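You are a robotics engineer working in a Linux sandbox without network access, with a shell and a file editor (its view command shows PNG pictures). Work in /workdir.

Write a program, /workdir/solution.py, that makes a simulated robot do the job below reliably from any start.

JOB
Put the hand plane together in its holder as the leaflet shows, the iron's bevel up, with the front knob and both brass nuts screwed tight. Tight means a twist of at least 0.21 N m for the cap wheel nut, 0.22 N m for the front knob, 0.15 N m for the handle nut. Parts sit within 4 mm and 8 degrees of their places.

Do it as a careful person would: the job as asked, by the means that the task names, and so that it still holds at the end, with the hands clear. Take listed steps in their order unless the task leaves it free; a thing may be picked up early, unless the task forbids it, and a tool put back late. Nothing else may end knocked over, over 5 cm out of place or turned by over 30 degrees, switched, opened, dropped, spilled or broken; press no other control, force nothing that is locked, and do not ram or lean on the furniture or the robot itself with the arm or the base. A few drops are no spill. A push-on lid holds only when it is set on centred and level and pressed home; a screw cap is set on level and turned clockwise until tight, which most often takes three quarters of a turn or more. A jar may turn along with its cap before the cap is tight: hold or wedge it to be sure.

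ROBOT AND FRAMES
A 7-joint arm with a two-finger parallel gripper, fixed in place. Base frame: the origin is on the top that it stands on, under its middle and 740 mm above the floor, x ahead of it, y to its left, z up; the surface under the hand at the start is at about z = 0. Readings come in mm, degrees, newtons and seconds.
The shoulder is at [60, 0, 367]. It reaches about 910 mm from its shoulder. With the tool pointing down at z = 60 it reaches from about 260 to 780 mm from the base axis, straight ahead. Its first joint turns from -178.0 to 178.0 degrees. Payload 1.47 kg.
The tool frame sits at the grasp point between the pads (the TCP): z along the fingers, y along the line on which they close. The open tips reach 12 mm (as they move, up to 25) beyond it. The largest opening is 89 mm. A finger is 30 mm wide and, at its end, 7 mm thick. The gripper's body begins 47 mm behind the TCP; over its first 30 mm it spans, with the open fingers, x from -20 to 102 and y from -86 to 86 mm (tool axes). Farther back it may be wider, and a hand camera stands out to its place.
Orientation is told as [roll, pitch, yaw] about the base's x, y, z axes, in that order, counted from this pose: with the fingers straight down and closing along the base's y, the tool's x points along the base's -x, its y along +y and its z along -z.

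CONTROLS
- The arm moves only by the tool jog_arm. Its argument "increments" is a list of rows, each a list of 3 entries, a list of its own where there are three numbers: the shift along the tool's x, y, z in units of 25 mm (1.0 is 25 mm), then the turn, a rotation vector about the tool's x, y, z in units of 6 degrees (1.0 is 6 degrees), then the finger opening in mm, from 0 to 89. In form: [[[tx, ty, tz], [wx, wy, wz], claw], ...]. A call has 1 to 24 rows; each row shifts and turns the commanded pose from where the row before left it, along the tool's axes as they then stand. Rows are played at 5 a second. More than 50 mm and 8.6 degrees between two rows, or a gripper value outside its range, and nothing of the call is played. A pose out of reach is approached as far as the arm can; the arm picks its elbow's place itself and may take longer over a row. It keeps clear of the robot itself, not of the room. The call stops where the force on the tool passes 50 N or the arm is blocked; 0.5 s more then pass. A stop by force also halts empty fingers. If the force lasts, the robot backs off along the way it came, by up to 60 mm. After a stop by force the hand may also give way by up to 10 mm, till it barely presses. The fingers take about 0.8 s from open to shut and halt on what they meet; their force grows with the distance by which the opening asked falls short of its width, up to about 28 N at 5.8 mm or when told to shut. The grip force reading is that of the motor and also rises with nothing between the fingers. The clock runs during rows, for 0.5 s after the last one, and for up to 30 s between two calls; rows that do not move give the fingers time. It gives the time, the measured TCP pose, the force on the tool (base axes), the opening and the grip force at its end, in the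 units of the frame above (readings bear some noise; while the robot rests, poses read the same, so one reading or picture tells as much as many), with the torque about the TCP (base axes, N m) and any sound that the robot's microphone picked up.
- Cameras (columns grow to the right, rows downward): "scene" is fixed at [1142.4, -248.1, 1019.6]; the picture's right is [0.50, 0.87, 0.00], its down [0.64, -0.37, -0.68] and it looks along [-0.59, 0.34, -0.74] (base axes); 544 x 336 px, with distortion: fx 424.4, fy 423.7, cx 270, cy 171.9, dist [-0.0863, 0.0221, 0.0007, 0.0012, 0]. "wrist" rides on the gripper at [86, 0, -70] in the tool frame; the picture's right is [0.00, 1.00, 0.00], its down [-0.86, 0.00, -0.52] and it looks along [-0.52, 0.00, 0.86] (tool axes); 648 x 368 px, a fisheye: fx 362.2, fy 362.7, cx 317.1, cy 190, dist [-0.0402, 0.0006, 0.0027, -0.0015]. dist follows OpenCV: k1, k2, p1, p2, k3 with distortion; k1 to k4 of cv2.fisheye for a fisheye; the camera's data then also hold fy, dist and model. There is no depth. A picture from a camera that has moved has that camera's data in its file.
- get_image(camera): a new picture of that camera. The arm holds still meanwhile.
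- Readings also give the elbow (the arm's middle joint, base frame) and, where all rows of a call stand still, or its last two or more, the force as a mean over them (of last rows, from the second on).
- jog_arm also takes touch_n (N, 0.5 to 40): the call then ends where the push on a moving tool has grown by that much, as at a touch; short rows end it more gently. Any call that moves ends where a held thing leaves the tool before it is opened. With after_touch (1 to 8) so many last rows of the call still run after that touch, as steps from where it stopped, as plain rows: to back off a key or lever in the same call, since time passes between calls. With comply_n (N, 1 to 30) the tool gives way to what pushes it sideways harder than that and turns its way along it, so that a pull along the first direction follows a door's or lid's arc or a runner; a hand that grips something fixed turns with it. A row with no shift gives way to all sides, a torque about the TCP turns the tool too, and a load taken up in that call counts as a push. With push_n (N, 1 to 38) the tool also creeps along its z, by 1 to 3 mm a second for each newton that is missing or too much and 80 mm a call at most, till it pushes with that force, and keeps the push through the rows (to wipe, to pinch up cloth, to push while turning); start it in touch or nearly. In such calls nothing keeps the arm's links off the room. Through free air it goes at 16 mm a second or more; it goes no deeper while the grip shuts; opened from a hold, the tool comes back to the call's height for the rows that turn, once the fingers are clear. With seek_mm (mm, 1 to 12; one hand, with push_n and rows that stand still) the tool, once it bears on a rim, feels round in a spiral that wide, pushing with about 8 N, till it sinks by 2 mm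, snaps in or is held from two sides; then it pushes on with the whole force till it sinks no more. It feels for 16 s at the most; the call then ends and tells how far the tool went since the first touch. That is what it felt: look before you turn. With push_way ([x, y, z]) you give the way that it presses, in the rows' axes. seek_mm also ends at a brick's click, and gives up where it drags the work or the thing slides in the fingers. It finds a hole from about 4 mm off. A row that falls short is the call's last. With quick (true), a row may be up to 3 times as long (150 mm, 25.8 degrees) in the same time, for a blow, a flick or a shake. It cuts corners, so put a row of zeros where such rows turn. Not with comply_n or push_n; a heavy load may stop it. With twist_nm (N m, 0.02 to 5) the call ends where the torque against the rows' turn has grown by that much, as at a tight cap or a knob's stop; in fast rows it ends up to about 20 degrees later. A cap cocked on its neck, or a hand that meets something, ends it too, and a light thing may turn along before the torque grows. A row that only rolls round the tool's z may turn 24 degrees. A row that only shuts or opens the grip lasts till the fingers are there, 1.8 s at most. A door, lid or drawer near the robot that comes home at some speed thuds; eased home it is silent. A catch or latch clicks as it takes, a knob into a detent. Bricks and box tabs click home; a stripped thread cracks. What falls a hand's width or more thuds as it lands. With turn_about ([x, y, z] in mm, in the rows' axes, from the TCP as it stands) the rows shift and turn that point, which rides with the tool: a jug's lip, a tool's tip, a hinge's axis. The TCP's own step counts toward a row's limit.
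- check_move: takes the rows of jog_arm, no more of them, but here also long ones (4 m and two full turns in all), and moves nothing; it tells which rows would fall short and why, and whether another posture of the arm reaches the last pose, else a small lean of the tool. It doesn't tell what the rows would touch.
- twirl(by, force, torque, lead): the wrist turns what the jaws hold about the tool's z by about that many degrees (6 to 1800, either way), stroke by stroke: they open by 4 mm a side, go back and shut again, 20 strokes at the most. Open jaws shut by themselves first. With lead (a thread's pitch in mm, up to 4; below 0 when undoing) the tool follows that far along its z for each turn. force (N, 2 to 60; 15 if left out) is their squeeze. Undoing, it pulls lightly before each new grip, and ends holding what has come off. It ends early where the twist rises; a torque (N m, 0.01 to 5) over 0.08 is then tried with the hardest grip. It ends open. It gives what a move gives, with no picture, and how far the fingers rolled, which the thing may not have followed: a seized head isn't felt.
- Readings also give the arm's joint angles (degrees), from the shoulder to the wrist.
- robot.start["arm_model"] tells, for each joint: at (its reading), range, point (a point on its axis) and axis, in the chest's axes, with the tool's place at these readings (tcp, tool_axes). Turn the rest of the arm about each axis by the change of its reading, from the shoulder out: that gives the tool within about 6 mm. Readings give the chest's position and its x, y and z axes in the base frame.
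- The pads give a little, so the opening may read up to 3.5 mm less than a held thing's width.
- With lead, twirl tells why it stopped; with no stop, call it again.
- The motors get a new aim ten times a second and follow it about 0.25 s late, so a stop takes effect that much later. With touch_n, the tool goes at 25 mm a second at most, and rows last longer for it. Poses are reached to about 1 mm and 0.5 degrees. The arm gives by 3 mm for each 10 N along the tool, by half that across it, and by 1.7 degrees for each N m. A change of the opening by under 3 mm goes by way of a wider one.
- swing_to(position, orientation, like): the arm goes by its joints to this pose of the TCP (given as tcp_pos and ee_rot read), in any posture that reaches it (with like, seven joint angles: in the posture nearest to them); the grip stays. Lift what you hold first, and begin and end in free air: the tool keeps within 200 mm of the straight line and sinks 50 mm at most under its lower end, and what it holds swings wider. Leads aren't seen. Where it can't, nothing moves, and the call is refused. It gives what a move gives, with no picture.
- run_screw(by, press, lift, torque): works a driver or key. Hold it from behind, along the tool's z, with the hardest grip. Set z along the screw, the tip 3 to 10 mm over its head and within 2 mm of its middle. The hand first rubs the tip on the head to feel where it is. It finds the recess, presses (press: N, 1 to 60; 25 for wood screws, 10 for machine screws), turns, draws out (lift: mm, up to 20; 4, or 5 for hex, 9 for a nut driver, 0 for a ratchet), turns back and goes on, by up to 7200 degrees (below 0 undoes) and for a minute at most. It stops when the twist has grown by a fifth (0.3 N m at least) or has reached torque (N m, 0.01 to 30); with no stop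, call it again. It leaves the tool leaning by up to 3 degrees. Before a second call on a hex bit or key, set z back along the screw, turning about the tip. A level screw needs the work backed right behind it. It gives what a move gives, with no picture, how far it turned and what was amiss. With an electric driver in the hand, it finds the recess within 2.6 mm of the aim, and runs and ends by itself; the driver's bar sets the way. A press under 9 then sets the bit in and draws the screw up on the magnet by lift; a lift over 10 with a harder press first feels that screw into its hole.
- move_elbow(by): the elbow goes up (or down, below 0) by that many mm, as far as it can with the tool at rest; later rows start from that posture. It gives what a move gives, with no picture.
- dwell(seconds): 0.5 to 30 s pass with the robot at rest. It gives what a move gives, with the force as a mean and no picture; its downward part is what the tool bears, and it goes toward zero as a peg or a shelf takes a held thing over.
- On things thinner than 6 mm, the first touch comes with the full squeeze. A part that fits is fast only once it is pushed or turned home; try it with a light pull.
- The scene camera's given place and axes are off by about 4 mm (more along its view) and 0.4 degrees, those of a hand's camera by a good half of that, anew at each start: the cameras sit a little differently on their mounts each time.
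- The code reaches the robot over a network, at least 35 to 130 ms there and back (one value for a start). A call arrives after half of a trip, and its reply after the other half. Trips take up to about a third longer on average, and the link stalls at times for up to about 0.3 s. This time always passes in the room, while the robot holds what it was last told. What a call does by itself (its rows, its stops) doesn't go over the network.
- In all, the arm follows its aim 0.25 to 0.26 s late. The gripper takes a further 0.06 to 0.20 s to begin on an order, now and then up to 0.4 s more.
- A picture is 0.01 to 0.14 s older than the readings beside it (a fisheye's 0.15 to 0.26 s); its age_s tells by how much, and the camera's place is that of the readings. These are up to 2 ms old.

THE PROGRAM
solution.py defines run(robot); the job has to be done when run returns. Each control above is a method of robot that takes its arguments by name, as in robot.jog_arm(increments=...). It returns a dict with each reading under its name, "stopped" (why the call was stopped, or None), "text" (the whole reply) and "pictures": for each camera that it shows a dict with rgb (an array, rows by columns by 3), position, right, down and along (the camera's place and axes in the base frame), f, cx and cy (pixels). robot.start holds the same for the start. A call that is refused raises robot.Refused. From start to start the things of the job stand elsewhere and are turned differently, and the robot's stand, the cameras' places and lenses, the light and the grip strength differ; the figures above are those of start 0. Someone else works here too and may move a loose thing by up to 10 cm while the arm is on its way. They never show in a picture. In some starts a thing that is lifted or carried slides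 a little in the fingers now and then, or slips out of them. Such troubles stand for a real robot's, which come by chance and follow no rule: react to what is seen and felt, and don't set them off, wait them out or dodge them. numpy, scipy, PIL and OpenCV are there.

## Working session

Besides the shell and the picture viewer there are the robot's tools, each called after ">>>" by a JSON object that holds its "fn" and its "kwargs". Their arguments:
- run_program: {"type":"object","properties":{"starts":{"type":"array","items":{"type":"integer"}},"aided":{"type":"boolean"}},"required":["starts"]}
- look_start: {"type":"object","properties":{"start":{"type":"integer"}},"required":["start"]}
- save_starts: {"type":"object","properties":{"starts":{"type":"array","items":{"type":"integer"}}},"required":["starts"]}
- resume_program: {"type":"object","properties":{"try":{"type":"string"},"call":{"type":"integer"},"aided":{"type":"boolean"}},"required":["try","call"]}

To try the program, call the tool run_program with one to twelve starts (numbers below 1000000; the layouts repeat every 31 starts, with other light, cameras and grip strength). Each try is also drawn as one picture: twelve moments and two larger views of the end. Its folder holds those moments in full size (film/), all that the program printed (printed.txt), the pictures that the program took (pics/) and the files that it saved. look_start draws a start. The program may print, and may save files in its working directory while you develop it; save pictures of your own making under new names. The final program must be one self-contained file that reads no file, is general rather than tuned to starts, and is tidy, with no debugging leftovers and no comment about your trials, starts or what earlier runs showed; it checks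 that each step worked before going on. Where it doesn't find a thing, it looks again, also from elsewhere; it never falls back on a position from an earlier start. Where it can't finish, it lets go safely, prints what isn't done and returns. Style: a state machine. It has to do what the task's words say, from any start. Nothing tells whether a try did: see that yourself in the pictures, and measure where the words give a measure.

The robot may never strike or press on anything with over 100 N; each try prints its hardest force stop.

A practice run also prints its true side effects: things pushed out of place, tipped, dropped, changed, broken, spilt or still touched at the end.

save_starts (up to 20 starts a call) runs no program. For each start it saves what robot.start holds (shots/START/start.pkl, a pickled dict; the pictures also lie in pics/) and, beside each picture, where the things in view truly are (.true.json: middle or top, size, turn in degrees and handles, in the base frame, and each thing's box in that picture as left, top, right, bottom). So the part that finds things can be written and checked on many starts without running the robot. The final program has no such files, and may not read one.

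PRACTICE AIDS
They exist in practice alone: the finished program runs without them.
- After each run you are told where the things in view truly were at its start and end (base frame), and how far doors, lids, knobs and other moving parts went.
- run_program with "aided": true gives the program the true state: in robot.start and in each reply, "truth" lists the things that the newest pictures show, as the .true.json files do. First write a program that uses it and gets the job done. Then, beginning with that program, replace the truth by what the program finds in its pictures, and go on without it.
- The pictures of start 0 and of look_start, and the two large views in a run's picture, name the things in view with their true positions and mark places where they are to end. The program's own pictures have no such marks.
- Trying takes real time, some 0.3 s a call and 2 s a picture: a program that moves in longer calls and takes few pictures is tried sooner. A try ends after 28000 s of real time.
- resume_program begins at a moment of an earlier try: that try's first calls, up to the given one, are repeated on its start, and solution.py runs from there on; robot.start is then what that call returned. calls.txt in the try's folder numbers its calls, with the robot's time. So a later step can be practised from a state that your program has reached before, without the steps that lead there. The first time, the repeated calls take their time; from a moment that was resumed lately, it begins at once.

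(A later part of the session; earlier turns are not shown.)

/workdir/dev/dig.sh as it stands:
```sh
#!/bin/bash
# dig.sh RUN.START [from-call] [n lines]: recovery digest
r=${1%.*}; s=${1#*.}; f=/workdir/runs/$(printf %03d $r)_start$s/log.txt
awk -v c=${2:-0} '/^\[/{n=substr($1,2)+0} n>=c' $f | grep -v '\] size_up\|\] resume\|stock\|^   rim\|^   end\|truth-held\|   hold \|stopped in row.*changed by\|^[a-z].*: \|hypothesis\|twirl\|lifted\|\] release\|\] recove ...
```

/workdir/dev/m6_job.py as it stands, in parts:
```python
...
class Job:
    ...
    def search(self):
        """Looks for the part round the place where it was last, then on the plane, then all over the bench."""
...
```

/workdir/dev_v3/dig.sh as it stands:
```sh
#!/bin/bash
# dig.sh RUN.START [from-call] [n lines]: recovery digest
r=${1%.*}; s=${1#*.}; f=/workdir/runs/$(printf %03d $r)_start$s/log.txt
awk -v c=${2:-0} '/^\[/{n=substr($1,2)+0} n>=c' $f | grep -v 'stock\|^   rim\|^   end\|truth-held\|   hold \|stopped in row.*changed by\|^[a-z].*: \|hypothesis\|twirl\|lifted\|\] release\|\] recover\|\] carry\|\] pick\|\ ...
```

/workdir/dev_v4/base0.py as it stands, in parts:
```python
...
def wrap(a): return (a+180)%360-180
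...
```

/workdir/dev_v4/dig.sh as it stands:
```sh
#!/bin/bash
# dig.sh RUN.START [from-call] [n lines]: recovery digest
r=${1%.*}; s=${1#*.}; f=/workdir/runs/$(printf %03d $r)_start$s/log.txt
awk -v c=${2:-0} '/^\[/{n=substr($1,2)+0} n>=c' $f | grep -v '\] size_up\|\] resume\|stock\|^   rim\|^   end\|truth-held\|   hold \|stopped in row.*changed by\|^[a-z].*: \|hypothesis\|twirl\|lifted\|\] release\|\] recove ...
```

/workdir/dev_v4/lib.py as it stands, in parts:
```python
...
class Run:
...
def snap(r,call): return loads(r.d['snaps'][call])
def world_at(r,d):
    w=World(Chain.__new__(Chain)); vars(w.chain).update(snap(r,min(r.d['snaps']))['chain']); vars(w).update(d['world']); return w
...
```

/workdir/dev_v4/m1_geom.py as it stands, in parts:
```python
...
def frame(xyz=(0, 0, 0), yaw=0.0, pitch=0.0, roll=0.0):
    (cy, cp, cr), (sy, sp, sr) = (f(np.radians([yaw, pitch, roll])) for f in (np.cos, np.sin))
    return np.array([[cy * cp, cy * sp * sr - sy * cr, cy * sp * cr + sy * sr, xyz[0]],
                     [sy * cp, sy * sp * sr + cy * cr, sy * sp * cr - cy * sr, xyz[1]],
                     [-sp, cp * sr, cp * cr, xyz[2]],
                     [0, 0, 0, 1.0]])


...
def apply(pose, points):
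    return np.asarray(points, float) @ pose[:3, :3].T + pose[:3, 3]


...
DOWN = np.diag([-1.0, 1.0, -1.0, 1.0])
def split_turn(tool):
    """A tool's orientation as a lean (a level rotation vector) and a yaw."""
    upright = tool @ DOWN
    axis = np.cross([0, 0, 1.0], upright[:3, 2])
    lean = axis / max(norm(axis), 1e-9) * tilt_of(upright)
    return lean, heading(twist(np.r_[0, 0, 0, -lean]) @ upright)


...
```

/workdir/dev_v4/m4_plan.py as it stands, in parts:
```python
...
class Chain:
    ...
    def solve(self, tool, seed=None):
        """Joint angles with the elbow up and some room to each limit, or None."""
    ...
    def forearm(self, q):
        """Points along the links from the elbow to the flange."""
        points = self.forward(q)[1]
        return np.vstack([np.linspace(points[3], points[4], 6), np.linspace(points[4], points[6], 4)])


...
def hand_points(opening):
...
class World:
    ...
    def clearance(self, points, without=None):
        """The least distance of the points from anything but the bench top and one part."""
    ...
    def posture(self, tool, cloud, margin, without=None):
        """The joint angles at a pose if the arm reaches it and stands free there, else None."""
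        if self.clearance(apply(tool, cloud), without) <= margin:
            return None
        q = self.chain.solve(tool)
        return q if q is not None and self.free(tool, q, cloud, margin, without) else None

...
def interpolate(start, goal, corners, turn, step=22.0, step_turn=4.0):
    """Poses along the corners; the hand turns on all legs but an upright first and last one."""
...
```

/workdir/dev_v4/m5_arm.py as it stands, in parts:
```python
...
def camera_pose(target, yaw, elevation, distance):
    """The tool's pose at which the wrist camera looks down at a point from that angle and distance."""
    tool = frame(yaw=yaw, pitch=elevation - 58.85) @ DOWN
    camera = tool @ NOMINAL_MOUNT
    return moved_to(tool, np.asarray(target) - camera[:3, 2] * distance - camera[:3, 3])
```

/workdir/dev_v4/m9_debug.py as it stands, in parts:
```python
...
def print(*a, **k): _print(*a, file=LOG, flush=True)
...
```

>>> {"fn": "run_program", "kwargs": {"starts": [16,26,21,22,24,25,27,28,29,0,1,3], "aided": true}}

```text
start 16: the program ran to its end; ended at 1544 s after 694 calls; force stops 0; side effects: none; picture: runs/029_start16/film.png
truly, at the start (base frame, mm): depth adjuster middle [228.0, 349.0, 10.0], turned -44.0 degrees; plane iron middle [214.0, 155.0, 16.0], turned -6.0 degrees; lever cap middle [199.0, 432.0, 10.0], turned -1.0 degrees; mouth lever middle [523.0, 272.0, 10.0], turned 125.0 degrees; plane handle middle [756.0, 355.0, 50.0], turned -26.0 degrees; cap wheel nut middle [374.0, 233.0, 14.0], turned 51.0 degrees; front knob middle [530.0, 187.0, 27.0], turned 117.0 degrees; handle nut middle [614.0, 170.0, 8.0], turned 87.0 degrees; iron rest middle [215.0, 155.0, 7.0], turned -6.0 degrees
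truly, at the end (base frame, mm): depth adjuster middle [479.0, 400.0, 22.0], turned 0.0 degrees; plane iron middle [436.0, 400.0, 26.0], turned 0.0 degrees; lever cap middle [429.0, 399.0, 37.0], turned 0.0 degrees; mouth lever middle [332.0, 399.0, 28.0], turned 0.0 degrees; plane handle middle [556.0, 400.0, 68.0], turned 0.0 degrees; cap wheel nut middle [418.0, 400.0, 53.0], turned -7.0 degrees; front knob middle [345.0, 400.0, 47.0], turned 57.0 degrees; handle nut middle [556.0, 400.0, 125.0], turned -56.0 degrees; plane body middle [450.0, 400.0, 67.0], turned 0.0 degrees; leaflet middle [340.0, 606.0, 133.0], turned 1.0 degrees; iron rest middle [215.0, 155.0, 7.0], turned -6.0 degrees
the arm was stopped on its way (stopped i ; TROUBLE carry mouth lever the arm was stopped on its way (stopped in r ; TROUBLE put_down mouth lever the arm was stopped on its way (stopped i ; TROUBLE pick handle nut the hand was stopped in lifting (stopped in ro ; TROUBLE carry handle nut the arm was stopped on its way (stopped in ro ; END calls 694 t 1543.7 pictures 162 cpu 87 ; FITTED 8 troubles 5

start 26: the program ran to its end; ended at 1420 s after 567 calls; force stops 0; side effects: none; picture: runs/029_start26/film.png
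truly, at the start (base frame, mm): depth adjuster middle [194.0, 132.0, 10.0], turned 136.0 degrees; plane iron middle [205.0, -46.0, 16.0], turned -71.0 degrees; lever cap middle [250.0, 53.0, 10.0], turned -9.0 degrees; mouth lever middle [336.0, -68.0, 10.0], turned 159.0 degrees; plane handle middle [451.0, -349.0, 50.0], turned 8.0 degrees; cap wheel nut middle [337.0, -233.0, 14.0], turned -19.0 degrees; front knob middle [466.0, -222.0, 27.0], turned -24.0 degrees; handle nut middle [658.0, -231.0, 8.0], turned -99.0 degrees; plane body middle [495.0, -71.0, 67.0], turned -45.0 degrees; leaflet middle [638.0, 101.0, 133.0], turned -45.0 degrees; iron rest middle [206.0, -47.0, 7.0], turned -71.0 degrees
truly, at the end (base frame, mm): depth adjuster middle [515.0, -91.0, 22.0], turned -45.0 degrees; plane iron middle [484.0, -61.0, 25.0], turned -45.0 degrees; lever cap middle [481.0, -56.0, 37.0], turned -45.0 degrees; mouth lever middle [412.0, 13.0, 28.0], turned -45.0 degrees; plane handle middle [571.0, -145.0, 68.0], turned -45.0 degrees; cap wheel nut middle [472.0, -48.0, 53.0], turned -44.0 degrees; front knob middle [420.0, 3.0, 47.0], turned -86.0 degrees; handle nut middle [570.0, -145.0, 125.0], turned -56.0 degrees; plane body middle [495.0, -71.0, 67.0], turned -45.0 degrees; iron rest middle [206.0, -47.0, 7.0], turned -71.0 degrees; leaflet middle [638.0, 101.0, 133.0], turned -45.0 degrees
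TROUBLE carry plane iron the arm was stopped on its way (stopped in ro ; END calls 567 t 1419.5 pictures 124 cpu 63 ; FITTED 8 troubles 1

start 21: the program ran to its end; ended at 1828 s after 1199 calls; force stops 0; side effects: none; picture: runs/029_start21/film.png
truly, at the start (base frame, mm): depth adjuster middle [506.0, 255.0, 10.0], turned -166.0 degrees; plane iron middle [234.0, 207.0, 16.0], turned -3.0 degrees; lever cap middle [148.0, 501.0, 10.0], turned 30.0 degrees; mouth lever middle [186.0, 375.0, 10.0], turned -52.0 degrees; plane handle middle [630.0, 380.0, 50.0], turned -79.0 degrees; cap wheel nut middle [360.0, 221.0, 14.0], turned 21.0 degrees; front knob middle [613.0, 260.0, 27.0], turned -168.0 degrees; handle nut middle [646.0, 188.0, 8.0], turned -25.0 degrees; plane body middle [400.0, 400.0, 67.0], turned 0.0 degrees
truly, at the end (base frame, mm): depth adjuster middle [430.0, 400.0, 22.0], turned 0.0 degrees; plane iron middle [520.0, 91.0, 3.0], turned 27.0 degrees; lever cap middle [148.0, 501.0, 10.0], turned 30.0 degrees; mouth lever middle [186.0, 375.0, 10.0], turned -52.0 degrees; plane handle middle [630.0, 380.0, 50.0], turned -79.0 degrees; cap wheel nut middle [360.0, 221.0, 14.0], turned 21.0 degrees; front knob middle [613.0, 260.0, 27.0], turned -168.0 degrees; handle nut middle [646.0, 188.0, 8.0], turned -25.0 degrees; iron rest middle [235.0, 207.0, 7.0], turned -2.0 degrees; plane body middle [400.0, 400.0, 67.0], turned 0.0 degrees
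TROUBLE pick plane iron the fingers did not close on it ; TROUBLE pick plane iron the fingers did not close on it ; TROUBLE pick plane iron the fingers did not close on it ; END calls 1199 t 1827.7 pictures 207 cpu 130 ; FITTED 1 troubles 3

start 22: the program ran to its end; ended at 1189 s after 494 calls; force stops 0; side effects: none; picture: runs/029_start22/film.png
truly, at the start (base frame, mm): depth adjuster middle [85.0, 523.0, 10.0], turned 74.0 degrees; plane iron middle [194.0, 115.0, 16.0], turned 30.0 degrees; lever cap middle [114.0, 364.0, 10.0], turned 15.0 degrees; mouth lever middle [710.0, 134.0, 10.0], turned -41.0 degrees; plane handle middle [646.0, 380.0, 50.0], turned -21.0 degrees; cap wheel nut middle [275.0, 232.0, 14.0], turned 75.0 degrees; front knob middle [461.0, 202.0, 27.0], turned -116.0 degrees; handle nut middle [678.0, 290.0, 8.0], turned -26.0 degrees; plane body middle [400.0, 350.0, 67.0], turned 0.0 degrees; iron rest middle [195.0, 116.0, 7.0], turned 30.0 degrees; leaflet middle [438.0, 555.0, 133.0], turned 1.0 degrees
truly, at the end (base frame, mm): depth adjuster middle [429.0, 349.0, 22.0], turned 0.0 degrees; plane iron middle [386.0, 350.0, 25.0], turned 0.0 degrees; lever cap middle [380.0, 350.0, 37.0], turned 0.0 degrees; mouth lever middle [284.0, 350.0, 28.0], turned 0.0 degrees; plane handle middle [507.0, 350.0, 68.0], turned 0.0 degrees; cap wheel nut middle [368.0, 349.0, 53.0], turned -15.0 degrees; front knob middle [295.0, 349.0, 47.0], turned 158.0 degrees; handle nut middle [506.0, 349.0, 125.0], turned -9.0 degrees; plane body middle [400.0, 349.0, 67.0], turned 0.0 degrees; iron rest middle [195.0, 116.0, 7.0], turned 30.0 degrees; leaflet middle [438.0, 555.0, 133.0], turned 1.0 degrees
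END calls 494 t 1188.8 pictures 108 cpu 44 ; FITTED 8 troubles 0

start 24: the program ran to its end; ended at 1423 s after 607 calls; force stops 0; side effects: none; picture: runs/029_start24/film.png
truly, at the start (base frame, mm): depth adjuster middle [268.0, 161.0, 10.0], turned 44.0 degrees; plane iron middle [211.0, 34.0, 16.0], turned 33.0 degrees; lever cap middle [177.0, 324.0, 10.0], turned 8.0 degrees; mouth lever middle [323.0, 13.0, 10.0], turned 154.0 degrees; plane handle middle [463.0, 60.0, 50.0], turned -84.0 degrees; cap wheel nut middle [345.0, 131.0, 14.0], turned 15.0 degrees; front knob middle [586.0, 58.0, 27.0], turned 16.0 degrees; handle nut middle [616.0, 5.0, 8.0], turned -64.0 degrees; plane body middle [450.0, 250.0, 67.0], turned 0.0 degrees; iron rest middle [212.0, 35.0, 7.0], turned 33.0 degrees
truly, at the end (base frame, mm): depth adjuster middle [478.0, 249.0, 22.0], turned -1.0 degrees; plane iron middle [435.0, 250.0, 25.0], turned 0.0 degrees; lever cap middle [429.0, 250.0, 37.0], turned 0.0 degrees; mouth lever middle [333.0, 250.0, 28.0], turned 0.0 degrees; plane handle middle [557.0, 249.0, 68.0], turned 0.0 degrees; cap wheel nut middle [418.0, 250.0, 53.0], turned -19.0 degrees; front knob middle [345.0, 250.0, 47.0], turned -33.0 degrees; handle nut middle [556.0, 249.0, 125.0], turned -17.0 degrees; plane body middle [450.0, 250.0, 67.0], turned 0.0 degrees; leaflet middle [500.0, 437.0, 133.0], turned -7.0 degrees; iron rest middle [211.0, 35.0, 7.0], turned 33.0 degrees
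TROUBLE calibrate depth adjuster the holder's screws are not to be see ; TROUBLE carry depth adjuster the arm was stopped on its way (stopped i ; TROUBLE carry plane iron the arm was stopped on its way (stopped in ro ; END calls 607 t 1422.7 pictures 134 cpu 473 ; FITTED 8 troubles 3

start 25: the program ran to its end; ended at 246 s after 44 calls; force stops 0; side effects: none; picture: runs/029_start25/film.png
truly, at the start (base frame, mm): depth adjuster middle [292.0, 98.0, 10.0], turned -76.0 degrees; plane iron middle [186.0, 153.0, 16.0], turned -2.0 degrees; lever cap middle [255.0, 292.0, 10.0], turned -9.0 degrees; mouth lever middle [486.0, 146.0, 10.0], turned -154.0 degrees; plane handle middle [541.0, 62.0, 50.0], turned -64.0 degrees; cap wheel nut middle [451.0, 90.0, 14.0], turned -97.0 degrees; front knob middle [617.0, 69.0, 27.0], turned -55.0 degrees; handle nut middle [775.0, 197.0, 8.0], turned 64.0 degrees; plane body middle [500.0, 250.0, 67.0], turned 0.0 degrees; iron rest middle [187.0, 153.0, 7.0], turned -2.0 degrees
truly, at the end (base frame, mm): depth adjuster middle [292.0, 98.0, 10.0], turned -76.0 degrees; plane iron middle [186.0, 153.0, 16.0], turned -2.0 degrees; lever cap middle [255.0, 292.0, 10.0], turned -9.0 degrees; mouth lever middle [486.0, 146.0, 10.0], turned -154.0 degrees; plane handle middle [541.0, 62.0, 50.0], turned -64.0 degrees; cap wheel nut middle [451.0, 90.0, 14.0], turned -97.0 degrees; front knob middle [617.0, 69.0, 27.0], turned -55.0 degrees; handle nut middle [775.0, 197.0, 8.0], turned 64.0 degrees
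ster the holder's screws are not to be see ; TROUBLE calibrate depth adjuster the holder's screws are not to be see ; TROUBLE calibrate depth adjuster the holder's screws are not to be see ; TROUBLE calibrate depth adjuster the holder's screws are not to be see ; TROUBLE calibrate depth adjuster the holder's screws are not to be see ; END calls 44 t 246.2 pictures 10 cpu 4122 ; FITTED 0 troubles 8

start 27: the program ran to its end; ended at 1414 s after 550 calls; force stops 0; side effects: none; picture: runs/029_start27/film.png
truly, at the start (base frame, mm): depth adjuster middle [140.0, 456.0, 10.0], turned -94.0 degrees; plane iron middle [177.0, 218.0, 16.0], turned 7.0 degrees; lever cap middle [294.0, 373.0, 10.0], turned 18.0 degrees; mouth lever middle [380.0, 145.0, 10.0], turned -141.0 degrees; plane handle middle [752.0, 469.0, 50.0], turned -33.0 degrees; cap wheel nut middle [391.0, 217.0, 14.0], turned 171.0 degrees; front knob middle [622.0, 138.0, 27.0], turned -20.0 degrees; handle nut middle [713.0, 176.0, 8.0], turned 44.0 degrees; plane body middle [500.0, 350.0, 67.0], turned 0.0 degrees; leaflet middle [459.0, 535.0, 133.0], turned 4.0 degrees; iron rest middle [178.0, 218.0, 7.0], turned 7.0 degrees
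truly, at the end (base frame, mm): depth adjuster middle [529.0, 350.0, 22.0], turned 1.0 degrees; plane iron middle [485.0, 350.0, 25.0], turned 0.0 degrees; lever cap middle [479.0, 350.0, 37.0], turned 0.0 degrees; mouth lever middle [383.0, 350.0, 28.0], turned 0.0 degrees; plane handle middle [607.0, 350.0, 68.0], turned 0.0 degrees; cap wheel nut middle [468.0, 349.0, 53.0], turned 128.0 degrees; front knob middle [395.0, 349.0, 47.0], turned -132.0 degrees; handle nut middle [606.0, 350.0, 125.0], turned 60.0 degrees; plane body middle [500.0, 349.0, 67.0], turned 0.0 degrees; leaflet middle [459.0, 535.0, 133.0], turned 4.0 degrees; iron rest middle [178.0, 218.0, 7.0], turned 7.0 degrees
TROUBLE pick depth adjuster it does not lie where it was seen ; TROUBLE insert plane iron it has shifted in the fingers ; END calls 550 t 1413.3 pictures 126 cpu 62 ; FITTED 8 troubles 2

start 28: the program ran to its end; ended at 1223 s after 481 calls; force stops 0; side effects: none; picture: runs/029_start28/film.png
truly, at the start (base frame, mm): depth adjuster middle [287.0, 272.0, 10.0], turned -177.0 degrees; plane iron middle [248.0, 168.0, 16.0], turned 17.0 degrees; lever cap middle [201.0, 352.0, 10.0], turned 21.0 degrees; mouth lever middle [470.0, 103.0, 10.0], turned 11.0 degrees; plane handle middle [811.0, 286.0, 50.0], turned -124.0 degrees; cap wheel nut middle [479.0, 222.0, 14.0], turned 26.0 degrees; front knob middle [532.0, 290.0, 27.0], turned -131.0 degrees; handle nut middle [678.0, 140.0, 8.0], turned -34.0 degrees; iron rest middle [249.0, 168.0, 7.0], turned 17.0 degrees; leaflet middle [389.0, 599.0, 133.0], turned -4.0 degrees; plane body middle [500.0, 400.0, 67.0], turned 0.0 degrees
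truly, at the end (base frame, mm): depth adjuster middle [529.0, 399.0, 22.0], turned 0.0 degrees; plane iron middle [485.0, 399.0, 25.0], turned 0.0 degrees; lever cap middle [479.0, 399.0, 37.0], turned 0.0 degrees; mouth lever middle [384.0, 400.0, 28.0], turned 0.0 degrees; plane handle middle [606.0, 400.0, 68.0], turned 0.0 degrees; cap wheel nut middle [468.0, 399.0, 53.0], turned -29.0 degrees; front knob middle [395.0, 399.0, 47.0], turned 145.0 degrees; handle nut middle [606.0, 399.0, 125.0], turned -123.0 degrees; plane body middle [500.0, 399.0, 67.0], turned 0.0 degrees; leaflet middle [389.0, 599.0, 133.0], turned -4.0 degrees; iron rest middle [249.0, 168.0, 7.0], turned 17.0 degrees
TROUBLE pick mouth lever the hand was stopped in lifting (stopped in r ; TROUBLE pick handle nut the hand was stopped in lifting (stopped in ro ; END calls 481 t 1222.6 pictures 117 cpu 48 ; FITTED 8 troubles 2

start 29: the program ran to its end; ended at 1166 s after 428 calls; force stops 0; side effects: none; picture: runs/029_start29/film.png
truly, at the start (base frame, mm): depth adjuster middle [344.0, -215.0, 10.0], turned -21.0 degrees; plane iron middle [190.0, -60.0, 16.0], turned -47.0 degrees; lever cap middle [265.0, 84.0, 10.0], turned -19.0 degrees; mouth lever middle [472.0, -216.0, 10.0], turned -21.0 degrees; plane handle middle [677.0, -289.0, 50.0], turned -111.0 degrees; cap wheel nut middle [379.0, -106.0, 14.0], turned -125.0 degrees; front knob middle [535.0, -270.0, 27.0], turned -60.0 degrees; handle nut middle [516.0, -442.0, 8.0], turned 104.0 degrees; plane body middle [530.0, -106.0, 67.0], turned -45.0 degrees; iron rest middle [191.0, -61.0, 7.0], turned -47.0 degrees
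truly, at the end (base frame, mm): depth adjuster middle [551.0, -127.0, 22.0], turned -44.0 degrees; plane iron middle [519.0, -97.0, 26.0], turned -45.0 degrees; lever cap middle [515.0, -92.0, 37.0], turned -45.0 degrees; mouth lever middle [447.0, -24.0, 28.0], turned -45.0 degrees; plane handle middle [605.0, -182.0, 68.0], turned -45.0 degrees; cap wheel nut middle [507.0, -84.0, 53.0], turned 105.0 degrees; front knob middle [456.0, -32.0, 47.0], turned -129.0 degrees; handle nut middle [605.0, -181.0, 125.0], turned 135.0 degrees; plane body middle [530.0, -106.0, 67.0], turned -45.0 degrees; leaflet middle [693.0, -19.0, 133.0], turned -45.0 degrees; iron rest middle [191.0, -61.0, 7.0], turned -47.0 degrees
END calls 428 t 1166.3 pictures 106 cpu 49 ; FITTED 8 troubles 0

start 0: the program ran to its end; ended at 1304 s after 534 calls; force stops 0; side effects: none; picture: runs/029_start0/film.png
truly, at the start (base frame, mm): depth adjuster middle [305.0, 146.0, 10.0], turned 123.0 degrees; plane iron middle [171.0, 269.0, 16.0], turned 17.0 degrees; lever cap middle [225.0, 397.0, 10.0], turned 16.0 degrees; mouth lever middle [678.0, 380.0, 10.0], turned -108.0 degrees; plane handle middle [574.0, 255.0, 50.0], turned 17.0 degrees; cap wheel nut middle [456.0, 242.0, 14.0], turned -107.0 degrees; front knob middle [669.0, 253.0, 27.0], turned -23.0 degrees; handle nut middle [720.0, 257.0, 8.0], turned 0.0 degrees; plane body middle [450.0, 350.0, 67.0], turned 0.0 degrees; leaflet middle [347.0, 551.0, 133.0], turned -1.0 degrees; iron rest middle [172.0, 269.0, 7.0], turned 17.0 degrees
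truly, at the end (base frame, mm): depth adjuster middle [480.0, 350.0, 22.0], turned 1.0 degrees; plane iron middle [436.0, 348.0, 26.0], turned 0.0 degrees; lever cap middle [429.0, 348.0, 37.0], turned -1.0 degrees; mouth lever middle [333.0, 350.0, 28.0], turned 0.0 degrees; plane handle middle [557.0, 349.0, 68.0], turned 0.0 degrees; cap wheel nut middle [418.0, 349.0, 53.0], turned -161.0 degrees; front knob middle [345.0, 349.0, 47.0], turned -105.0 degrees; handle nut middle [556.0, 349.0, 125.0], turned 16.0 degrees; plane body middle [450.0, 349.0, 67.0], turned 0.0 degrees; iron rest middle [172.0, 269.0, 7.0], turned 17.0 degrees; leaflet middle [347.0, 551.0, 133.0], turned -1.0 degrees
TROUBLE inspect depth adjuster the arm did not get where it was sent ; END calls 534 t 1303.4 pictures 126 cpu 62 ; FITTED 8 troubles 1

start 1: the program ran to its end; ended at 1799 s after 744 calls; force stops 0; side effects: none; picture: runs/029_start1/film.png
truly, at the start (base frame, mm): depth adjuster middle [216.0, 277.0, 10.0], turned 90.0 degrees; plane iron middle [300.0, 212.0, 16.0], turned 13.0 degrees; lever cap middle [297.0, 351.0, 10.0], turned -11.0 degrees; mouth lever middle [505.0, 204.0, 10.0], turned -93.0 degrees; plane handle middle [743.0, 132.0, 50.0], turned 60.0 degrees; cap wheel nut middle [450.0, 197.0, 14.0], turned 30.0 degrees; front knob middle [603.0, 209.0, 27.0], turned 140.0 degrees; handle nut middle [671.0, 85.0, 8.0], turned 133.0 degrees; iron rest middle [301.0, 213.0, 7.0], turned 13.0 degrees; plane body middle [500.0, 350.0, 67.0], turned 0.0 degrees; leaflet middle [479.0, 549.0, 133.0], turned 0.0 degrees
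truly, at the end (base frame, mm): depth adjuster middle [529.0, 350.0, 22.0], turned 0.0 degrees; plane iron middle [486.0, 349.0, 25.0], turned 0.0 degrees; lever cap middle [479.0, 350.0, 37.0], turned 0.0 degrees; mouth lever middle [383.0, 350.0, 28.0], turned 1.0 degrees; plane handle middle [607.0, 349.0, 68.0], turned 0.0 degrees; cap wheel nut middle [468.0, 349.0, 53.0], turned -16.0 degrees; front knob middle [395.0, 349.0, 47.0], turned 85.0 degrees; handle nut middle [606.0, 349.0, 125.0], turned 151.0 degrees; plane body middle [500.0, 349.0, 67.0], turned 0.0 degrees; iron rest middle [301.0, 213.0, 7.0], turned 13.0 degrees; leaflet middle [479.0, 549.0, 133.0], turned 0.0 degrees
TROUBLE carry depth adjuster the arm was stopped on its way (stopped i ; TROUBLE put_down depth adjuster the arm was stopped on its way (stoppe ; TROUBLE put_down depth adjuster the arm is twisted and does not get fr ; TROUBLE pick lever cap the hand was stopped in lifting (stopped in row ; END calls 744 t 1798.9 pictures 170 cpu 137 ; FITTED 8 troubles 4

start 3: the program ran to its end; ended at 1122 s after 441 calls; force stops 0; side effects: none; picture: runs/029_start3/film.png
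truly, at the start (base frame, mm): depth adjuster middle [598.0, -32.0, 10.0], turned -118.0 degrees; plane iron middle [820.0, -86.0, 16.0], turned 172.0 degrees; lever cap middle [721.0, -233.0, 10.0], turned 156.0 degrees; mouth lever middle [625.0, 98.0, 10.0], turned 20.0 degrees; plane handle middle [203.0, -344.0, 50.0], turned 3.0 degrees; cap wheel nut middle [535.0, -41.0, 14.0], turned -178.0 degrees; front knob middle [436.0, 30.0, 27.0], turned 149.0 degrees; handle nut middle [271.0, -127.0, 8.0], turned -176.0 degrees; leaflet middle [487.0, -396.0, 133.0], turned -176.0 degrees; plane body middle [500.0, -200.0, 67.0], turned -180.0 degrees
truly, at the end (base frame, mm): depth adjuster middle [471.0, -199.0, 22.0], turned 180.0 degrees; plane iron middle [514.0, -199.0, 25.0], turned -180.0 degrees; lever cap middle [520.0, -199.0, 37.0], turned -180.0 degrees; mouth lever middle [616.0, -199.0, 28.0], turned -180.0 degrees; plane handle middle [394.0, -200.0, 68.0], turned 180.0 degrees; cap wheel nut middle [532.0, -199.0, 53.0], turned 79.0 degrees; front knob middle [605.0, -199.0, 47.0], turned 101.0 degrees; handle nut middle [394.0, -199.0, 125.0], turned -159.0 degrees; plane body middle [500.0, -199.0, 67.0], turned 180.0 degrees; leaflet middle [487.0, -396.0, 133.0], turned -176.0 degrees; iron rest middle [819.0, -86.0, 7.0], turned 172.0 degrees
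END calls 441 t 1122.2 pictures 102 cpu 46 ; FITTED 8 troubles 0
```

```bash
cd /workdir/dev; head -24 ../runs/029_start25/log.txt | cut -c1-170; echo; head -24 ../runs/029_start24/log.txt | cut -c1-170; echo; ./dig.sh 29.21 75 50
```

```text
[0 t=0 v0] find_holder depth adjuster
   holder 0.94
   leaflet 0.94 [-32.17 119.96   0.     0.     0.     2.  ]
[3 t=1 v1] survey depth adjuster
   stock front knob 0.97 plane iron 0.96 mouth lever 0.96 mouth lever 0.96- mouth lever 0.96- lever cap 0.95 lever cap 0.92- cap wheel nut 0.90 cap wheel nut 0.88- plane 
[9 t=16 v3] calibrate depth adjuster
   calibrated 0 0 0 [ 0.  0.  0. -0.  0.  0.] [502. 248.] -1.00
   TROUBLE calibrate depth adjuster the holder's screws are not to be seen
depth adjuster: the holder's screws are not to be seen
[9 t=16 v3] recover depth adjuster
[11 t=48 v3] find_holder depth adjuster
   holder 0.91
   leaflet 0.96 [-24.11 116.1    0.     0.     0.     2.  ]
[14 t=49 v4] survey depth adjuster
   stock plane iron 0.97 mouth lever 0.97 lever cap 0.94 cap wheel nut 0.89 plane iron 0.84- depth adjuster 0.81 mouth lever 0.67- depth adjuster 0.63- lever cap 0.63- pl
   stock plane iron 0.97 mouth lever 0.97 lever cap 0.94 cap wheel nut 0.89 plane iron 0.84- depth adjuster 0.81 mouth lever 0.67- depth adjuster 0.63- lever cap 0.63- pl
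   stock plane iron 0.97 mouth lever 0.97 lever cap 0.94 cap wheel nut 0.89 plane iron 0.84- depth adjuster 0.81 mouth lever 0.67- depth adjuster 0.63- lever cap 0.63- pl
[14 t=49 v4] calibrate depth adjuster
   calibrated 0 0 0 [ 0.  0.  0. -0.  0.  0.] [500. 248.] -1.00
   TROUBLE calibrate depth adjuster the holder's screws are not to be seen
depth adjuster: the holder's screws are not to be seen
[14 t=49 v4] recover depth adjuster
[16 t=82 v4] find_holder depth adjuster
   holder 0.94

[0 t=0 v0] find_holder depth adjuster
   holder 0.87
   leaflet 0.94 [40.23 97.22  0.    0.    0.   -6.  ]
[3 t=1 v1] survey depth adjuster
   stock plane iron 0.98 front knob 0.97 front knob 0.96- mouth lever 0.96 mouth lever 0.96- front knob 0.95- lever cap 0.93 lever cap 0.91- mouth lever 0.91- handle nut 
   stock plane iron 0.98 front knob 0.97 front knob 0.96- mouth lever 0.96 mouth lever 0.96- front knob 0.95- lever cap 0.93 lever cap 0.91- mouth lever 0.91- handle nut 
   stock plane iron 0.98 front knob 0.97 front knob 0.96- mouth lever 0.96 mouth lever 0.96- front knob 0.95- lever cap 0.93 lever cap 0.91- mouth lever 0.91- handle nut 
[12 t=27 v4] calibrate depth adjuster
   calibrated 0 0 0 [ 0.  0.  0. -0.  0.  0.] [446. 254.] -1.00
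   TROUBLE calibrate depth adjuster the holder's screws are not to be seen
depth adjuster: the holder's screws are not to be seen
[12 t=27 v4] recover depth adjuster
[14 t=59 v4] find_holder depth adjuster
   holder 0.86
   leaflet 0.88 [ 40.16 101.22   0.     0.     0.    -6.  ]
[17 t=60 v5] survey depth adjuster
   stock plane iron 0.98 plane iron 0.97- front knob 0.97 front knob 0.96- mouth lever 0.96 lever cap 0.96 mouth lever 0.96- lever cap 0.94- mouth lever 0.94- plane handl
[24 t=68 v8] calibrate depth adjuster
   calibrated 6 3 36 [ 0.13  0.54  1.98 -0.16 -0.05  0.09] [450.   249.91] -0.04
   studs 0.75 0.04
[47 t=117 v17] size_up depth adjuster
      truth depth adjuster [268.0, 161.0, 10.0] 44.0 0 [0.0, 21.0]
   stock plane iron 0.97 cap wheel nut 0.96 cap wheel nut 0.89- depth adjuster 0.86 plane iron 0.86- depth adjuster 0.81- mouth lever 0.69- mouth lever 0.65- depth adjust
[52 t=129 v19] approach depth adjuster

      truth plane iron [234.0, 207.0, 16.0] -3.0 0 [14.0, 19.0]
[85 t=148 v27] approach plane iron
   grasp False w 51 lean 21.14 cost 8.31 stood True
   located [234.28 207.04] -2.47 0.99
   located [234.22 207.24] -2.42 0.90
   gripped 51.20 21.70 [-1.1, -0.6, 0.5] [-0.01 -0.01 -0.09 -0.06  0.12  0.16]
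      truth plane iron [234.0, 205.0, 16.0] -1.0 0 [14.0, 19.0]
[97 t=167 v30] put_down plane iron
    #101 stopped stopped in row 5: the held thing left the tool; the commanded pose is now the measured one
   put down [ 2.43  0.33 -4.74 -0.07  0.18 -0.13] tilt 5.64 low 10.58
      truth plane iron [490.0, 110.0, 3.0] 0.0 0 [0.0, 5.0]
[112 t=196 v33] approach plane iron
   grasp False w 51 lean 0.00 cost 1.47 stood True
   located [490.05 109.57] -0.38 0.95
   located [490.42 109.49] -0.33 0.88
   gripped 50.70 22.00 [0.6, 0.8, 0.4] [-0.38  0.12  0.3   0.1  -0.   -0.23]
[125 t=214 v36] put_down plane iron
   put down [ 1.52 -2.79 -0.2  -0.6  -0.1  -0.2 ] tilt 0.61 low 0.14
      truth plane iron [521.0, 87.0, 3.0] 30.0 0 [0.0, 5.0]
[140 t=245 v39] approach plane iron
   grasp False w 51 lean 0.00 cost 1.47 stood True
   located [520.82  87.17] 29.98 1.00
   located [520.81  87.22] 29.98 0.79
   gripped 0.00 16.90 [0.2, 0.5, 8.9] [-1.74 -2.76 -5.3  -0.6  -0.1  -0.52]
   TROUBLE pick plane iron the fingers did not close on it
[164 t=280 v41] search plane iron
      truth plane iron [517.0, 100.0, 3.0] 30.0 0 [0.0, 5.0]
   examine [513.69  97.18  10.  ]
   found 0.93 42 43 44
[175 t=304 v45] approach plane iron
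   grasp False w 51 lean 0.00 cost 1.47 stood True
   located [516.87 100.38] 30.16 0.90
   located [516.72 100.  ] 30.19 0.90
   gripped 50.80 21.90 [0.3, 0.3, -0.2] [-0.37  0.6  -0.    0.1   0.1  -0.21]
[190 t=329 v48] put_down plane iron
   put down [1.06 0.61 0.03 0.1  0.   0.  ] tilt 0.10 low -0.05
      truth plane iron [522.0, 90.0, 3.0] 30.0 0 [0.0, 5.0]
[205 t=352 v51] approach plane iron
   grasp False w 51 lean 0.00 cost 1.47 stood True
   located [521.66  90.  ] 30.42 1.00
   located [521.79  90.12] 30.37 0.91
   gripped 0.00 15.70 [0.2, -2.0, 9.4] [-0.32 -4.03 -5.5  -0.2   0.   -0.33]
   TROUBLE pick plane iron the fingers did not close on it
[229 t=386 v53] search plane iron
      truth plane iron [521.0, 98.0, 3.0] 30.0 0 [0.0, 5.0]
   examine [518.53  95.09  10.  ]
   found 0.92 54 55 56
[241 t=410 v57] approach plane iron
   grasp False w 51 lean 0.00 cost 1.47 stood True
   located [521.58  98.21] 30.16 0.90
```

```bash
cd /workdir/dev; cat > t14.py <<'E'
from lib import *
r=Run(sys.argv[1]); a,b=int(sys.argv[2]),int(sys.argv[3])
for c in sorted(r.d['snaps']):
    d=snap(r,c)
    if a<=c<=b: print(c,d['state'],np.round(d['arm']['now']['joint angles']),np.round(d['arm']['now']['tcp_pos']),np.round(d['arm']['now']['ee_rot']))
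E
python3 t14.py 29.25 0 20; python3 t14.py 29.24 0 24; python3 t14.py 29.21 97 230; sed -n 140,166p ../runs/029_start21/calls.txt | tr '\n' ';'; grep -A3 '^\[14[0-9] ' ../runs/029_start21/log.txt | cut -c1-200
```

```text
0 find_holder [  85.  -38.  -76.  135.  -42.   63. -146.] [462.  16. 257.] [0. 0. 0.]
3 survey [  80.  -39.  -63.  125.  -35.   77. -148.] [462.  16. 351.] [ 0. -0.  0.]
9 recover [ 33. -48.  15. 159.   0.  80. 135.] [209. 122. 296.] [ 0. 16. 87.]
11 find_holder [ 33. -48.  15. 159.   0.  80. 135.] [209. 122. 296.] [ 0. 16. 87.]
14 recover [ 32. -50.  14. 150.  -1.  90. 133.] [208. 122. 350.] [ 0. 16. 87.]
16 find_holder [ 32. -50.  14. 150.  -1.  90. 133.] [208. 122. 350.] [ 0. 16. 87.]
19 recover [ 32. -50.  14. 150.  -1.  90. 133.] [208. 122. 350.] [ 0. 16. 87.]
0 find_holder [  70.  -26.  -63.  132.  -26.   63. -158.] [463.   4. 302.] [0. 0. 0.]
3 survey [  68.  -28.  -58.  126.  -25.   72. -158.] [464.   4. 352.] [ 0. -0.  0.]
12 recover [ 33. -63.  28. 162.  11.  87. 123.] [157. 128. 296.] [ -0.  16. 101.]
14 find_holder [ 33. -63.  28. 162.  11.  87. 123.] [157. 128. 296.] [ -0.  16. 101.]
17 survey [ 31. -62.  25. 154.   8.  94. 121.] [157. 131. 350.] [ -0.  16. 101.]
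24 calibrate [ 16.  54.  -3.  42. -14.  84.  93.] [745. 115. 297.] [ -0.  16. 103.]
97 put_down [ 152.  -35. -120.  144.  -36.   45. -115.] [278. 205.  76.] [-7. 20. -3.]
104 size_up [ 158.  -52. -135.  100.  -43.   67. -135.] [542. 123.  75.] [-10.  15.  -2.]
112 approach [ 124.  -47. -109.  130.  -58.   46.  -34.] [490. 134. 130.] [  0.   6. -92.]
116 pick [ 141.  -28. -129.  132.  -38.   36. -138.] [491. 110. 122.] [ 0. -0. -0.]
125 put_down [ 145.  -38. -134.  130.  -53.   34. -128.] [490. 111.  69.] [-0.  0. -0.]
134 size_up [ 170.  -31. -162.  127.  -21.   25.  176.] [520.  87.  65.] [ 1. -0. 30.]
140 approach [ 125.  -47. -112.  124.  -52.   51.  -74.] [511. 103. 130.] [  0.   6. -60.]
150 pick [ 162.  -23. -152.  128.  -20.   33.  175.] [520.  88. 123.] [-0.  0. 30.]
161 recover [ 174.  -37. -166.  125.  -22.   21.  175.] [524.  86.  29.] [ 1. -0. 30.]
164 search [ 173.  -30. -163.  128.  -20.   25.  175.] [520.  88.  69.] [-0.  0. 30.]
175 approach [ 141.  -29. -129.  112.  -28.   52.   53.] [581.  61. 201.] [ -0.  -1. 152.]
182 pick [ 131.  -42. -117.  125.  -54.   47.   19.] [517. 100. 123.] [   0.    0. -150.]
190 put_down [ 137.  -48. -126.  124.  -62.   43.   23.] [515. 100.  69.] [  -0.    0. -150.]
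198 size_up [ 147.  -40. -138.  124.  -50.   34.   15.] [520.  89.  65.] [  -0.    0. -150.]
205 approach [ 124.  -52. -109.  124.  -56.   54.  -72.] [512. 106. 130.] [  0.   6. -60.]
215 pick [ 162.  -23. -151.  128.  -20.   33.  175.] [521.  91. 125.] [ 0.  0. 30.]
226 recover [ 175.  -37. -167.  125.  -22.   21.  176.] [524.  87.  29.] [ 0.  0. 31.]
229 search [ 172.  -30. -163.  127.  -20.   25.  174.] [522.  89.  69.] [ 0.  0. 31.]
140 244.8 s get_image;141 246.9 s move_elbow;142 252.6 s jog_arm;143 255.8 s jog_arm;144 255.8 s check_move;145 257.2 s jog_arm;146 257.3 s check_move;147 258.9 s move_elbow;148 260.3 s jog_arm;149 260.5 s check_move;150 260.5 s get_image;151 262.5 s jog_arm;152 262.5 s get_image;153 265.0 s jog_arm;154 266.1 s jog_arm;155 266.9 s jog_arm;156 268.6 s jog_arm;157 270.3 s jog_arm;158 271.4 s jog_arm;159 272.1 s jog_arm;160 273.2 s jog_arm;161 275.2 s jog_arm;162 276.1 s jog_arm;163 278.0 s jog_arm;164 280.3 s jog_arm;165 282.3 s jog_arm;166 282.4 s get_image;[140 t=245 v39] approach plane iron
   grasp False w 51 lean 0.00 cost 1.47 stood True
   stock plane iron 0.99 cap wheel nut 0.91 handle nut 0.88 plane iron 0.76- mouth lever 0.51-
   located [520.82  87.17] 29.98 1.00
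```

```bash
cd /workdir/dev; grep -h 'TROUBLE\|unwound' ../runs/029_start{16,26,24,27,28,0,1}/log.txt | cut -c1-170; python3 t14.py 29.0 60 110; python3 t14.py 29.1 40 130; cat > t19.py <<'E'
from lib import *
import glob
for d in sorted(glob.glob('/workdir/runs/%s_start*'%sys.argv[1])):
    n=re.search(r'(\d+)_start(\d+)',d); r=Run(n.group(1)+'.'+n.group(2))
    Q=np.array([snap(r,c)['arm']['now']['joint angles'] for c in sorted(r.d['snaps'])])
    print(d[-11:],''.join('F' if abs(q[2])>90 else 'j' if abs(q[6])>168 else '.' for q in Q)[:130])
E
python3 t19.py '02[79]'
```

```text
   TROUBLE carry depth adjuster the arm was stopped on its way (stopped in row 13: the held thing left the tool; the commanded pose is now the measured one)
   TROUBLE carry mouth lever the arm was stopped on its way (stopped in row 20: the held thing left the tool; the commanded pose is now the measured one)
   TROUBLE put_down mouth lever the arm was stopped on its way (stopped in row 7: the held thing left the tool; the commanded pose is now the measured one)
   TROUBLE pick handle nut the hand was stopped in lifting (stopped in row 9: the held thing left the tool; the commanded pose is now the measured one)
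   TROUBLE carry handle nut the arm was stopped on its way (stopped in row 11: the held thing left the tool; the commanded pose is now the measured one)
   TROUBLE carry plane iron the arm was stopped on its way (stopped in row 9: the held thing left the tool; the commanded pose is now the measured one)
   TROUBLE calibrate depth adjuster the holder's screws are not to be seen
   TROUBLE carry depth adjuster the arm was stopped on its way (stopped in row 9: the held thing left the tool; the commanded pose is now the measured one)
   TROUBLE carry plane iron the arm was stopped on its way (stopped in row 1: the held thing left the tool; the commanded pose is now the measured one)
   TROUBLE pick depth adjuster it does not lie where it was seen
   TROUBLE insert plane iron it has shifted in the fingers
   TROUBLE pick mouth lever the hand was stopped in lifting (stopped in row 9: the held thing left the tool; the commanded pose is now the measured one)
   TROUBLE pick handle nut the hand was stopped in lifting (stopped in row 8: the held thing left the tool; the commanded pose is now the measured one)
   TROUBLE inspect depth adjuster the arm did not get where it was sent
   TROUBLE carry depth adjuster the arm was stopped on its way (stopped in row 8: the held thing left the tool; the commanded pose is now the measured one)
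   TROUBLE put_down depth adjuster the arm was stopped on its way (stopped in row 8: the held thing left the tool; the commanded pose is now the measured one)
   TROUBLE put_down depth adjuster the arm is twisted and does not get free
   unwound [  34.5   54.6  -61.7   73.7 -130.8  -94.2    6.5] [112.4 -30.7 -73.2 114.1 -30.3  77.3  30.9]
   TROUBLE pick lever cap the hand was stopped in lifting (stopped in row 9: the held thing left the tool; the commanded pose is now the measured one)
63 release [ 169.  -65. -122.  109.  -90.   54.  -85.] [496. 349.  43.] [  0. -14.  -0.]
65 inspect [ 165.  -60. -116.  111.  -84.   57.  -88.] [497. 348.  95.] [  0. -14.  -0.]
74 recover [175. -57. -94.  87. -61. 108. 169.] [447. 342. 293.] [-0. 21. 91.]
76 search [175. -57. -94.  87. -61. 108. 169.] [447. 342. 293.] [-0. 21. 91.]
96 approach [ 169.  -55. -116.   93.  -52.   67.   66.] [540. 347. 178.] [ -0.  -1. 179.]
100 pick [ 161.  -58. -108.  112.  -76.   62.  -92.] [480. 348. 141.] [  0. -10.  -0.]
40 approach [  42.    6.   16.  157.   10.   20. -131.] [215. 275.  95.] [-0.  6.  0.]
44 pick [ 46.  -5.  22. 166.  54.   8. 104.] [216. 271. 127.] [ -0. -14.  90.]
51 carry [ 43.  17.  29. 152.  95.  -3.  65.] [216. 294.  75.] [ -0. -14.  90.]
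53 recover [ 21.  30.  17. 122. -34.  22. -53.] [474. 336. 107.] [ 11.  -3. -60.]
55 search [ 21.  30.  17. 122. -34.  22. -53.] [474. 337. 107.] [ 11.  -3. -60.]
73 approach [ 38.  27.   3. 106.  -2.  47.  37.] [480. 364. 178.] [   0.   -1. -176.]
76 pick [-22.  72.  60. 158.  14. -66. 108.] [360. 311. 109.] [  1. -50.  53.]
89 put_down [-13.  74.  61. 142.  18. -60. 107.] [404. 372.  90.] [  1. -50.  53.]
92 recover [ 26.  34.  12. 150.  -7. -48. 131.] [419. 335. 118.] [-33. -33. 100.]
94 search [ 26.  34.  12. 150.  -7. -48. 131.] [419. 335. 118.] [-33. -34. 100.]
112 approach [ 23.  26.  15. 109.  -8.  47.  42.] [494. 331. 178.] [   0.   -1. -179.]
114 pick [ 57.  26.  -2. 115. -38.  52. 126.] [421. 357. 159.] [  0.  30. 136.]
122 put_down [ 53.  30.  -5. 117. -42.  44. 126.] [456. 321. 116.] [  0.  30. 136.]
129 search [-12.  32.  12. 123.  17.  27.  27.] [547.  33.  71.] [-10. -10. 137.]
027_start12 ...............j.......................................................................
027_start14 ..........................................................................
027_start15 ........................................................................
027_start16 FFFFFFFFFFF
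027_start17 ...........................................................................
027_start19 ................................................................................
027_start20 .....................................................FFFFFFFFFFFFFF
027_start26 .j.......................
/027_start6 ...jFFFFFFj.........................................................j......
/027_start8 ...............................................................
/029_start0 ......FFFFFFFFFFFFFFFF...FFFF..............................................
/029_start1 ...........................FFFFFFFF...............................................................
029_start16 FFFFFFFFFFFFFFFFFFFFFF.....................................................................
029_start21 ............FFFFFFFFFFFFFFFFFFFFFFFFFFFFFFFFFFFFFFFFFFFFFFFFFFFFFFFFFFFFFFFFFFFFFFFFFFFFFFFFFFFFFFFFFFFFFFFFFFFFFFFFFFFFFFFFFFFFFF
029_start22 ...............................................................
029_start24 ......j...............................j......j.........FFFFFFFFFFFFFFFFFFFFFFFFF
029_start25 .................
029_start26 ...jF..............................................FFFFFFFFFFFFFFFFFFFFFFFFF
029_start27 ..............................................................................
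029_start28 .......................................................................
029_start29 ...j...........................................................
/029_start3 ...FFFFFFFFFFFFFFFFFFFFFFFFFFFFFFFFFFFFFFFFFFFF.F.............
```

```bash
cd /workdir/dev; cat > t18.py <<'E'
from lib import *
exec(open('m5_arm.py').read())
for n,c in (('29.25',9),('29.25',14),('29.24',12),('29.24',17)):
    r=Run(n); d=snap(r,c); w=world_at(r,d); now=d['arm']['now']
    tool=frame(now["tcp_pos"], *now["ee_rot"][::-1]) @ DOWN
    q=np.array(now['joint angles']); cloud=hand_points(89)
    qs=w.chain.solve(tool,q); q0=w.chain.solve(tool)
    print(n,c,q,qs,q0,'hand',w.clearance(apply(tool,cloud)),'links',w.clearance(w.chain.forearm(q)),w.clearance(w.chain.forearm(q0)) if q0 is not None else None)
    goal=camera_pose(apply(w.holder,(-125,0,14)),90,60,190); qg=w.posture(goal,cloud,20); print(' goal',qg)
    turn = wrap(split_turn(goal)[1] - split_turn(tool)[1]); print(turn,(qg[0] + qg[2] - q[0] - q[2]) - (qg[6] - q[6]))
    for pose in interpolate(tool,goal,[tool[:3,3],goal[:3,3]],turn)[:6]:
        q=w.chain.solve(pose,q); print('  ',q, q is not None and round(w.clearance(w.chain.forearm(q))), round(w.clearance(apply(pose,cloud))))
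        if q is None: break
E
python3 t18.py
```

```text
29.25 9 [ 33.1 -48.4  15.2 158.6   0.1  80.4 134.9] [ 33.1 -48.4  15.2 158.6   0.1  80.4 134.9] [ 50.54 -46.58   0.18 158.5   -9.42  81.3  145.86] hand 69.85400232869907 links 31.101234856249448 82.32926363802108
 goal [ 38.27  13.56  -0.97 143.57  -1.71  23.59 128.91]
2.714143088052623 -5.0010225247395645
   [ 33.94 -44.45  13.67 159.16  -0.89  75.38 135.71] 47 83
   [ 34.65 -40.26  12.09 159.37  -1.93  70.43 136.38] 64 97
   [ 35.24 -35.9   10.53 159.33  -2.98  65.52 136.89] 82 111
   [ 35.73 -31.42   9.   159.03  -4.01  60.69 137.24] 101 125
   [ 36.13 -26.85   7.54 158.48  -4.95  55.99 137.44] 120 136
   [ 36.45 -22.22   6.17 157.68  -5.77  51.44 137.46] 134 133
29.25 14 [ 31.9 -49.8  14.4 150.5  -0.6  89.5 133.1] [ 31.9 -49.8  14.4 150.5  -0.6  89.5 133.1] [ 50.75 -47.82   0.55 150.26  -8.88  90.64 144.7 ] hand 71.45531220877375 links 26.96339859872853 81.39164441806679
 goal [ 38.45  13.35  -0.97 143.9   -1.72  23.47 129.09]
2.7140540869673657 -4.812090566690552
   [ 33.01 -47.04  13.24 151.83  -1.08  85.07 133.96] 39 81
   [ 34.   -44.07  11.98 152.97  -1.67  80.56 134.73] 51 93
   [ 34.87 -40.86  10.69 153.88  -2.33  75.98 135.37] 65 105
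   [ 35.61 -37.43   9.38 154.57  -3.02  71.35 135.87] 79 117
   [ 36.23 -33.77   8.09 155.01  -3.73  66.7  136.24] 95 129
   [ 36.73 -29.91   6.85 155.2   -4.4   62.07 136.47] 111 141
29.24 12 [ 33.3 -62.6  27.5 162.4  10.8  86.8 122.6] [ 33.3 -62.6  27.5 162.4  10.8  86.8 122.6] [ 65.91 -55.46   0.71 162.49  -8.68  86.36 147.12] hand 41.055532838745634 links 37.59499322324052 121.23626692819143
 goal [ 44.32   8.43  -0.92 151.41  -1.97  20.96 135.25]
-10.728464243457523 -30.050933196034777
   [ 34.05 -58.19  26.27 163.43   9.94  81.25 124.59] 52 53
   [ 34.79 -53.48  24.75 164.25   8.8   75.58 126.56] 68 66
   [ 35.46 -48.49  22.98 164.77   7.36  69.86 128.45] 86 78
   [ 36.03 -43.28  21.05 164.98   5.68  64.17 130.24] 105 91
   [ 36.5  -37.91  19.02 164.88   3.84  58.59 131.9 ] 107 103
   [ 36.89 -32.46  16.94 164.45   1.92  53.19 133.44] 107 102
29.24 17 [ 31.  -62.1  24.6 153.6   7.7  94.5 120.8] [ 31.  -62.1  24.6 153.6   7.7  94.5 120.8] [ 66.1  -55.09   0.92 153.56  -8.43  94.65 146.09] hand 45.42759440140319 links 34.176146058098425 146.45637986546748
 goal [ 43.88   8.44  -0.92 151.4   -1.98  20.95 134.82]
-10.74216234483356 -26.664327879011516
   [ 32.05 -59.32  23.79 155.43   7.49  89.83 122.65] 44 53
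   [ 33.15 -56.18  22.82 157.06   7.04  85.01 124.51] 56 63
   [ 34.22 -52.7   21.62 158.47   6.34  80.05 126.33] 69 74
   [ 35.23 -48.9   20.21 159.62   5.4   74.97 128.06] 84 85
   [ 36.13 -44.81  18.64 160.51   4.27  69.81 129.69] 100 96
   [ 36.91 -40.45  16.96 161.11   3.    64.61 131.2 ] 117 107
```

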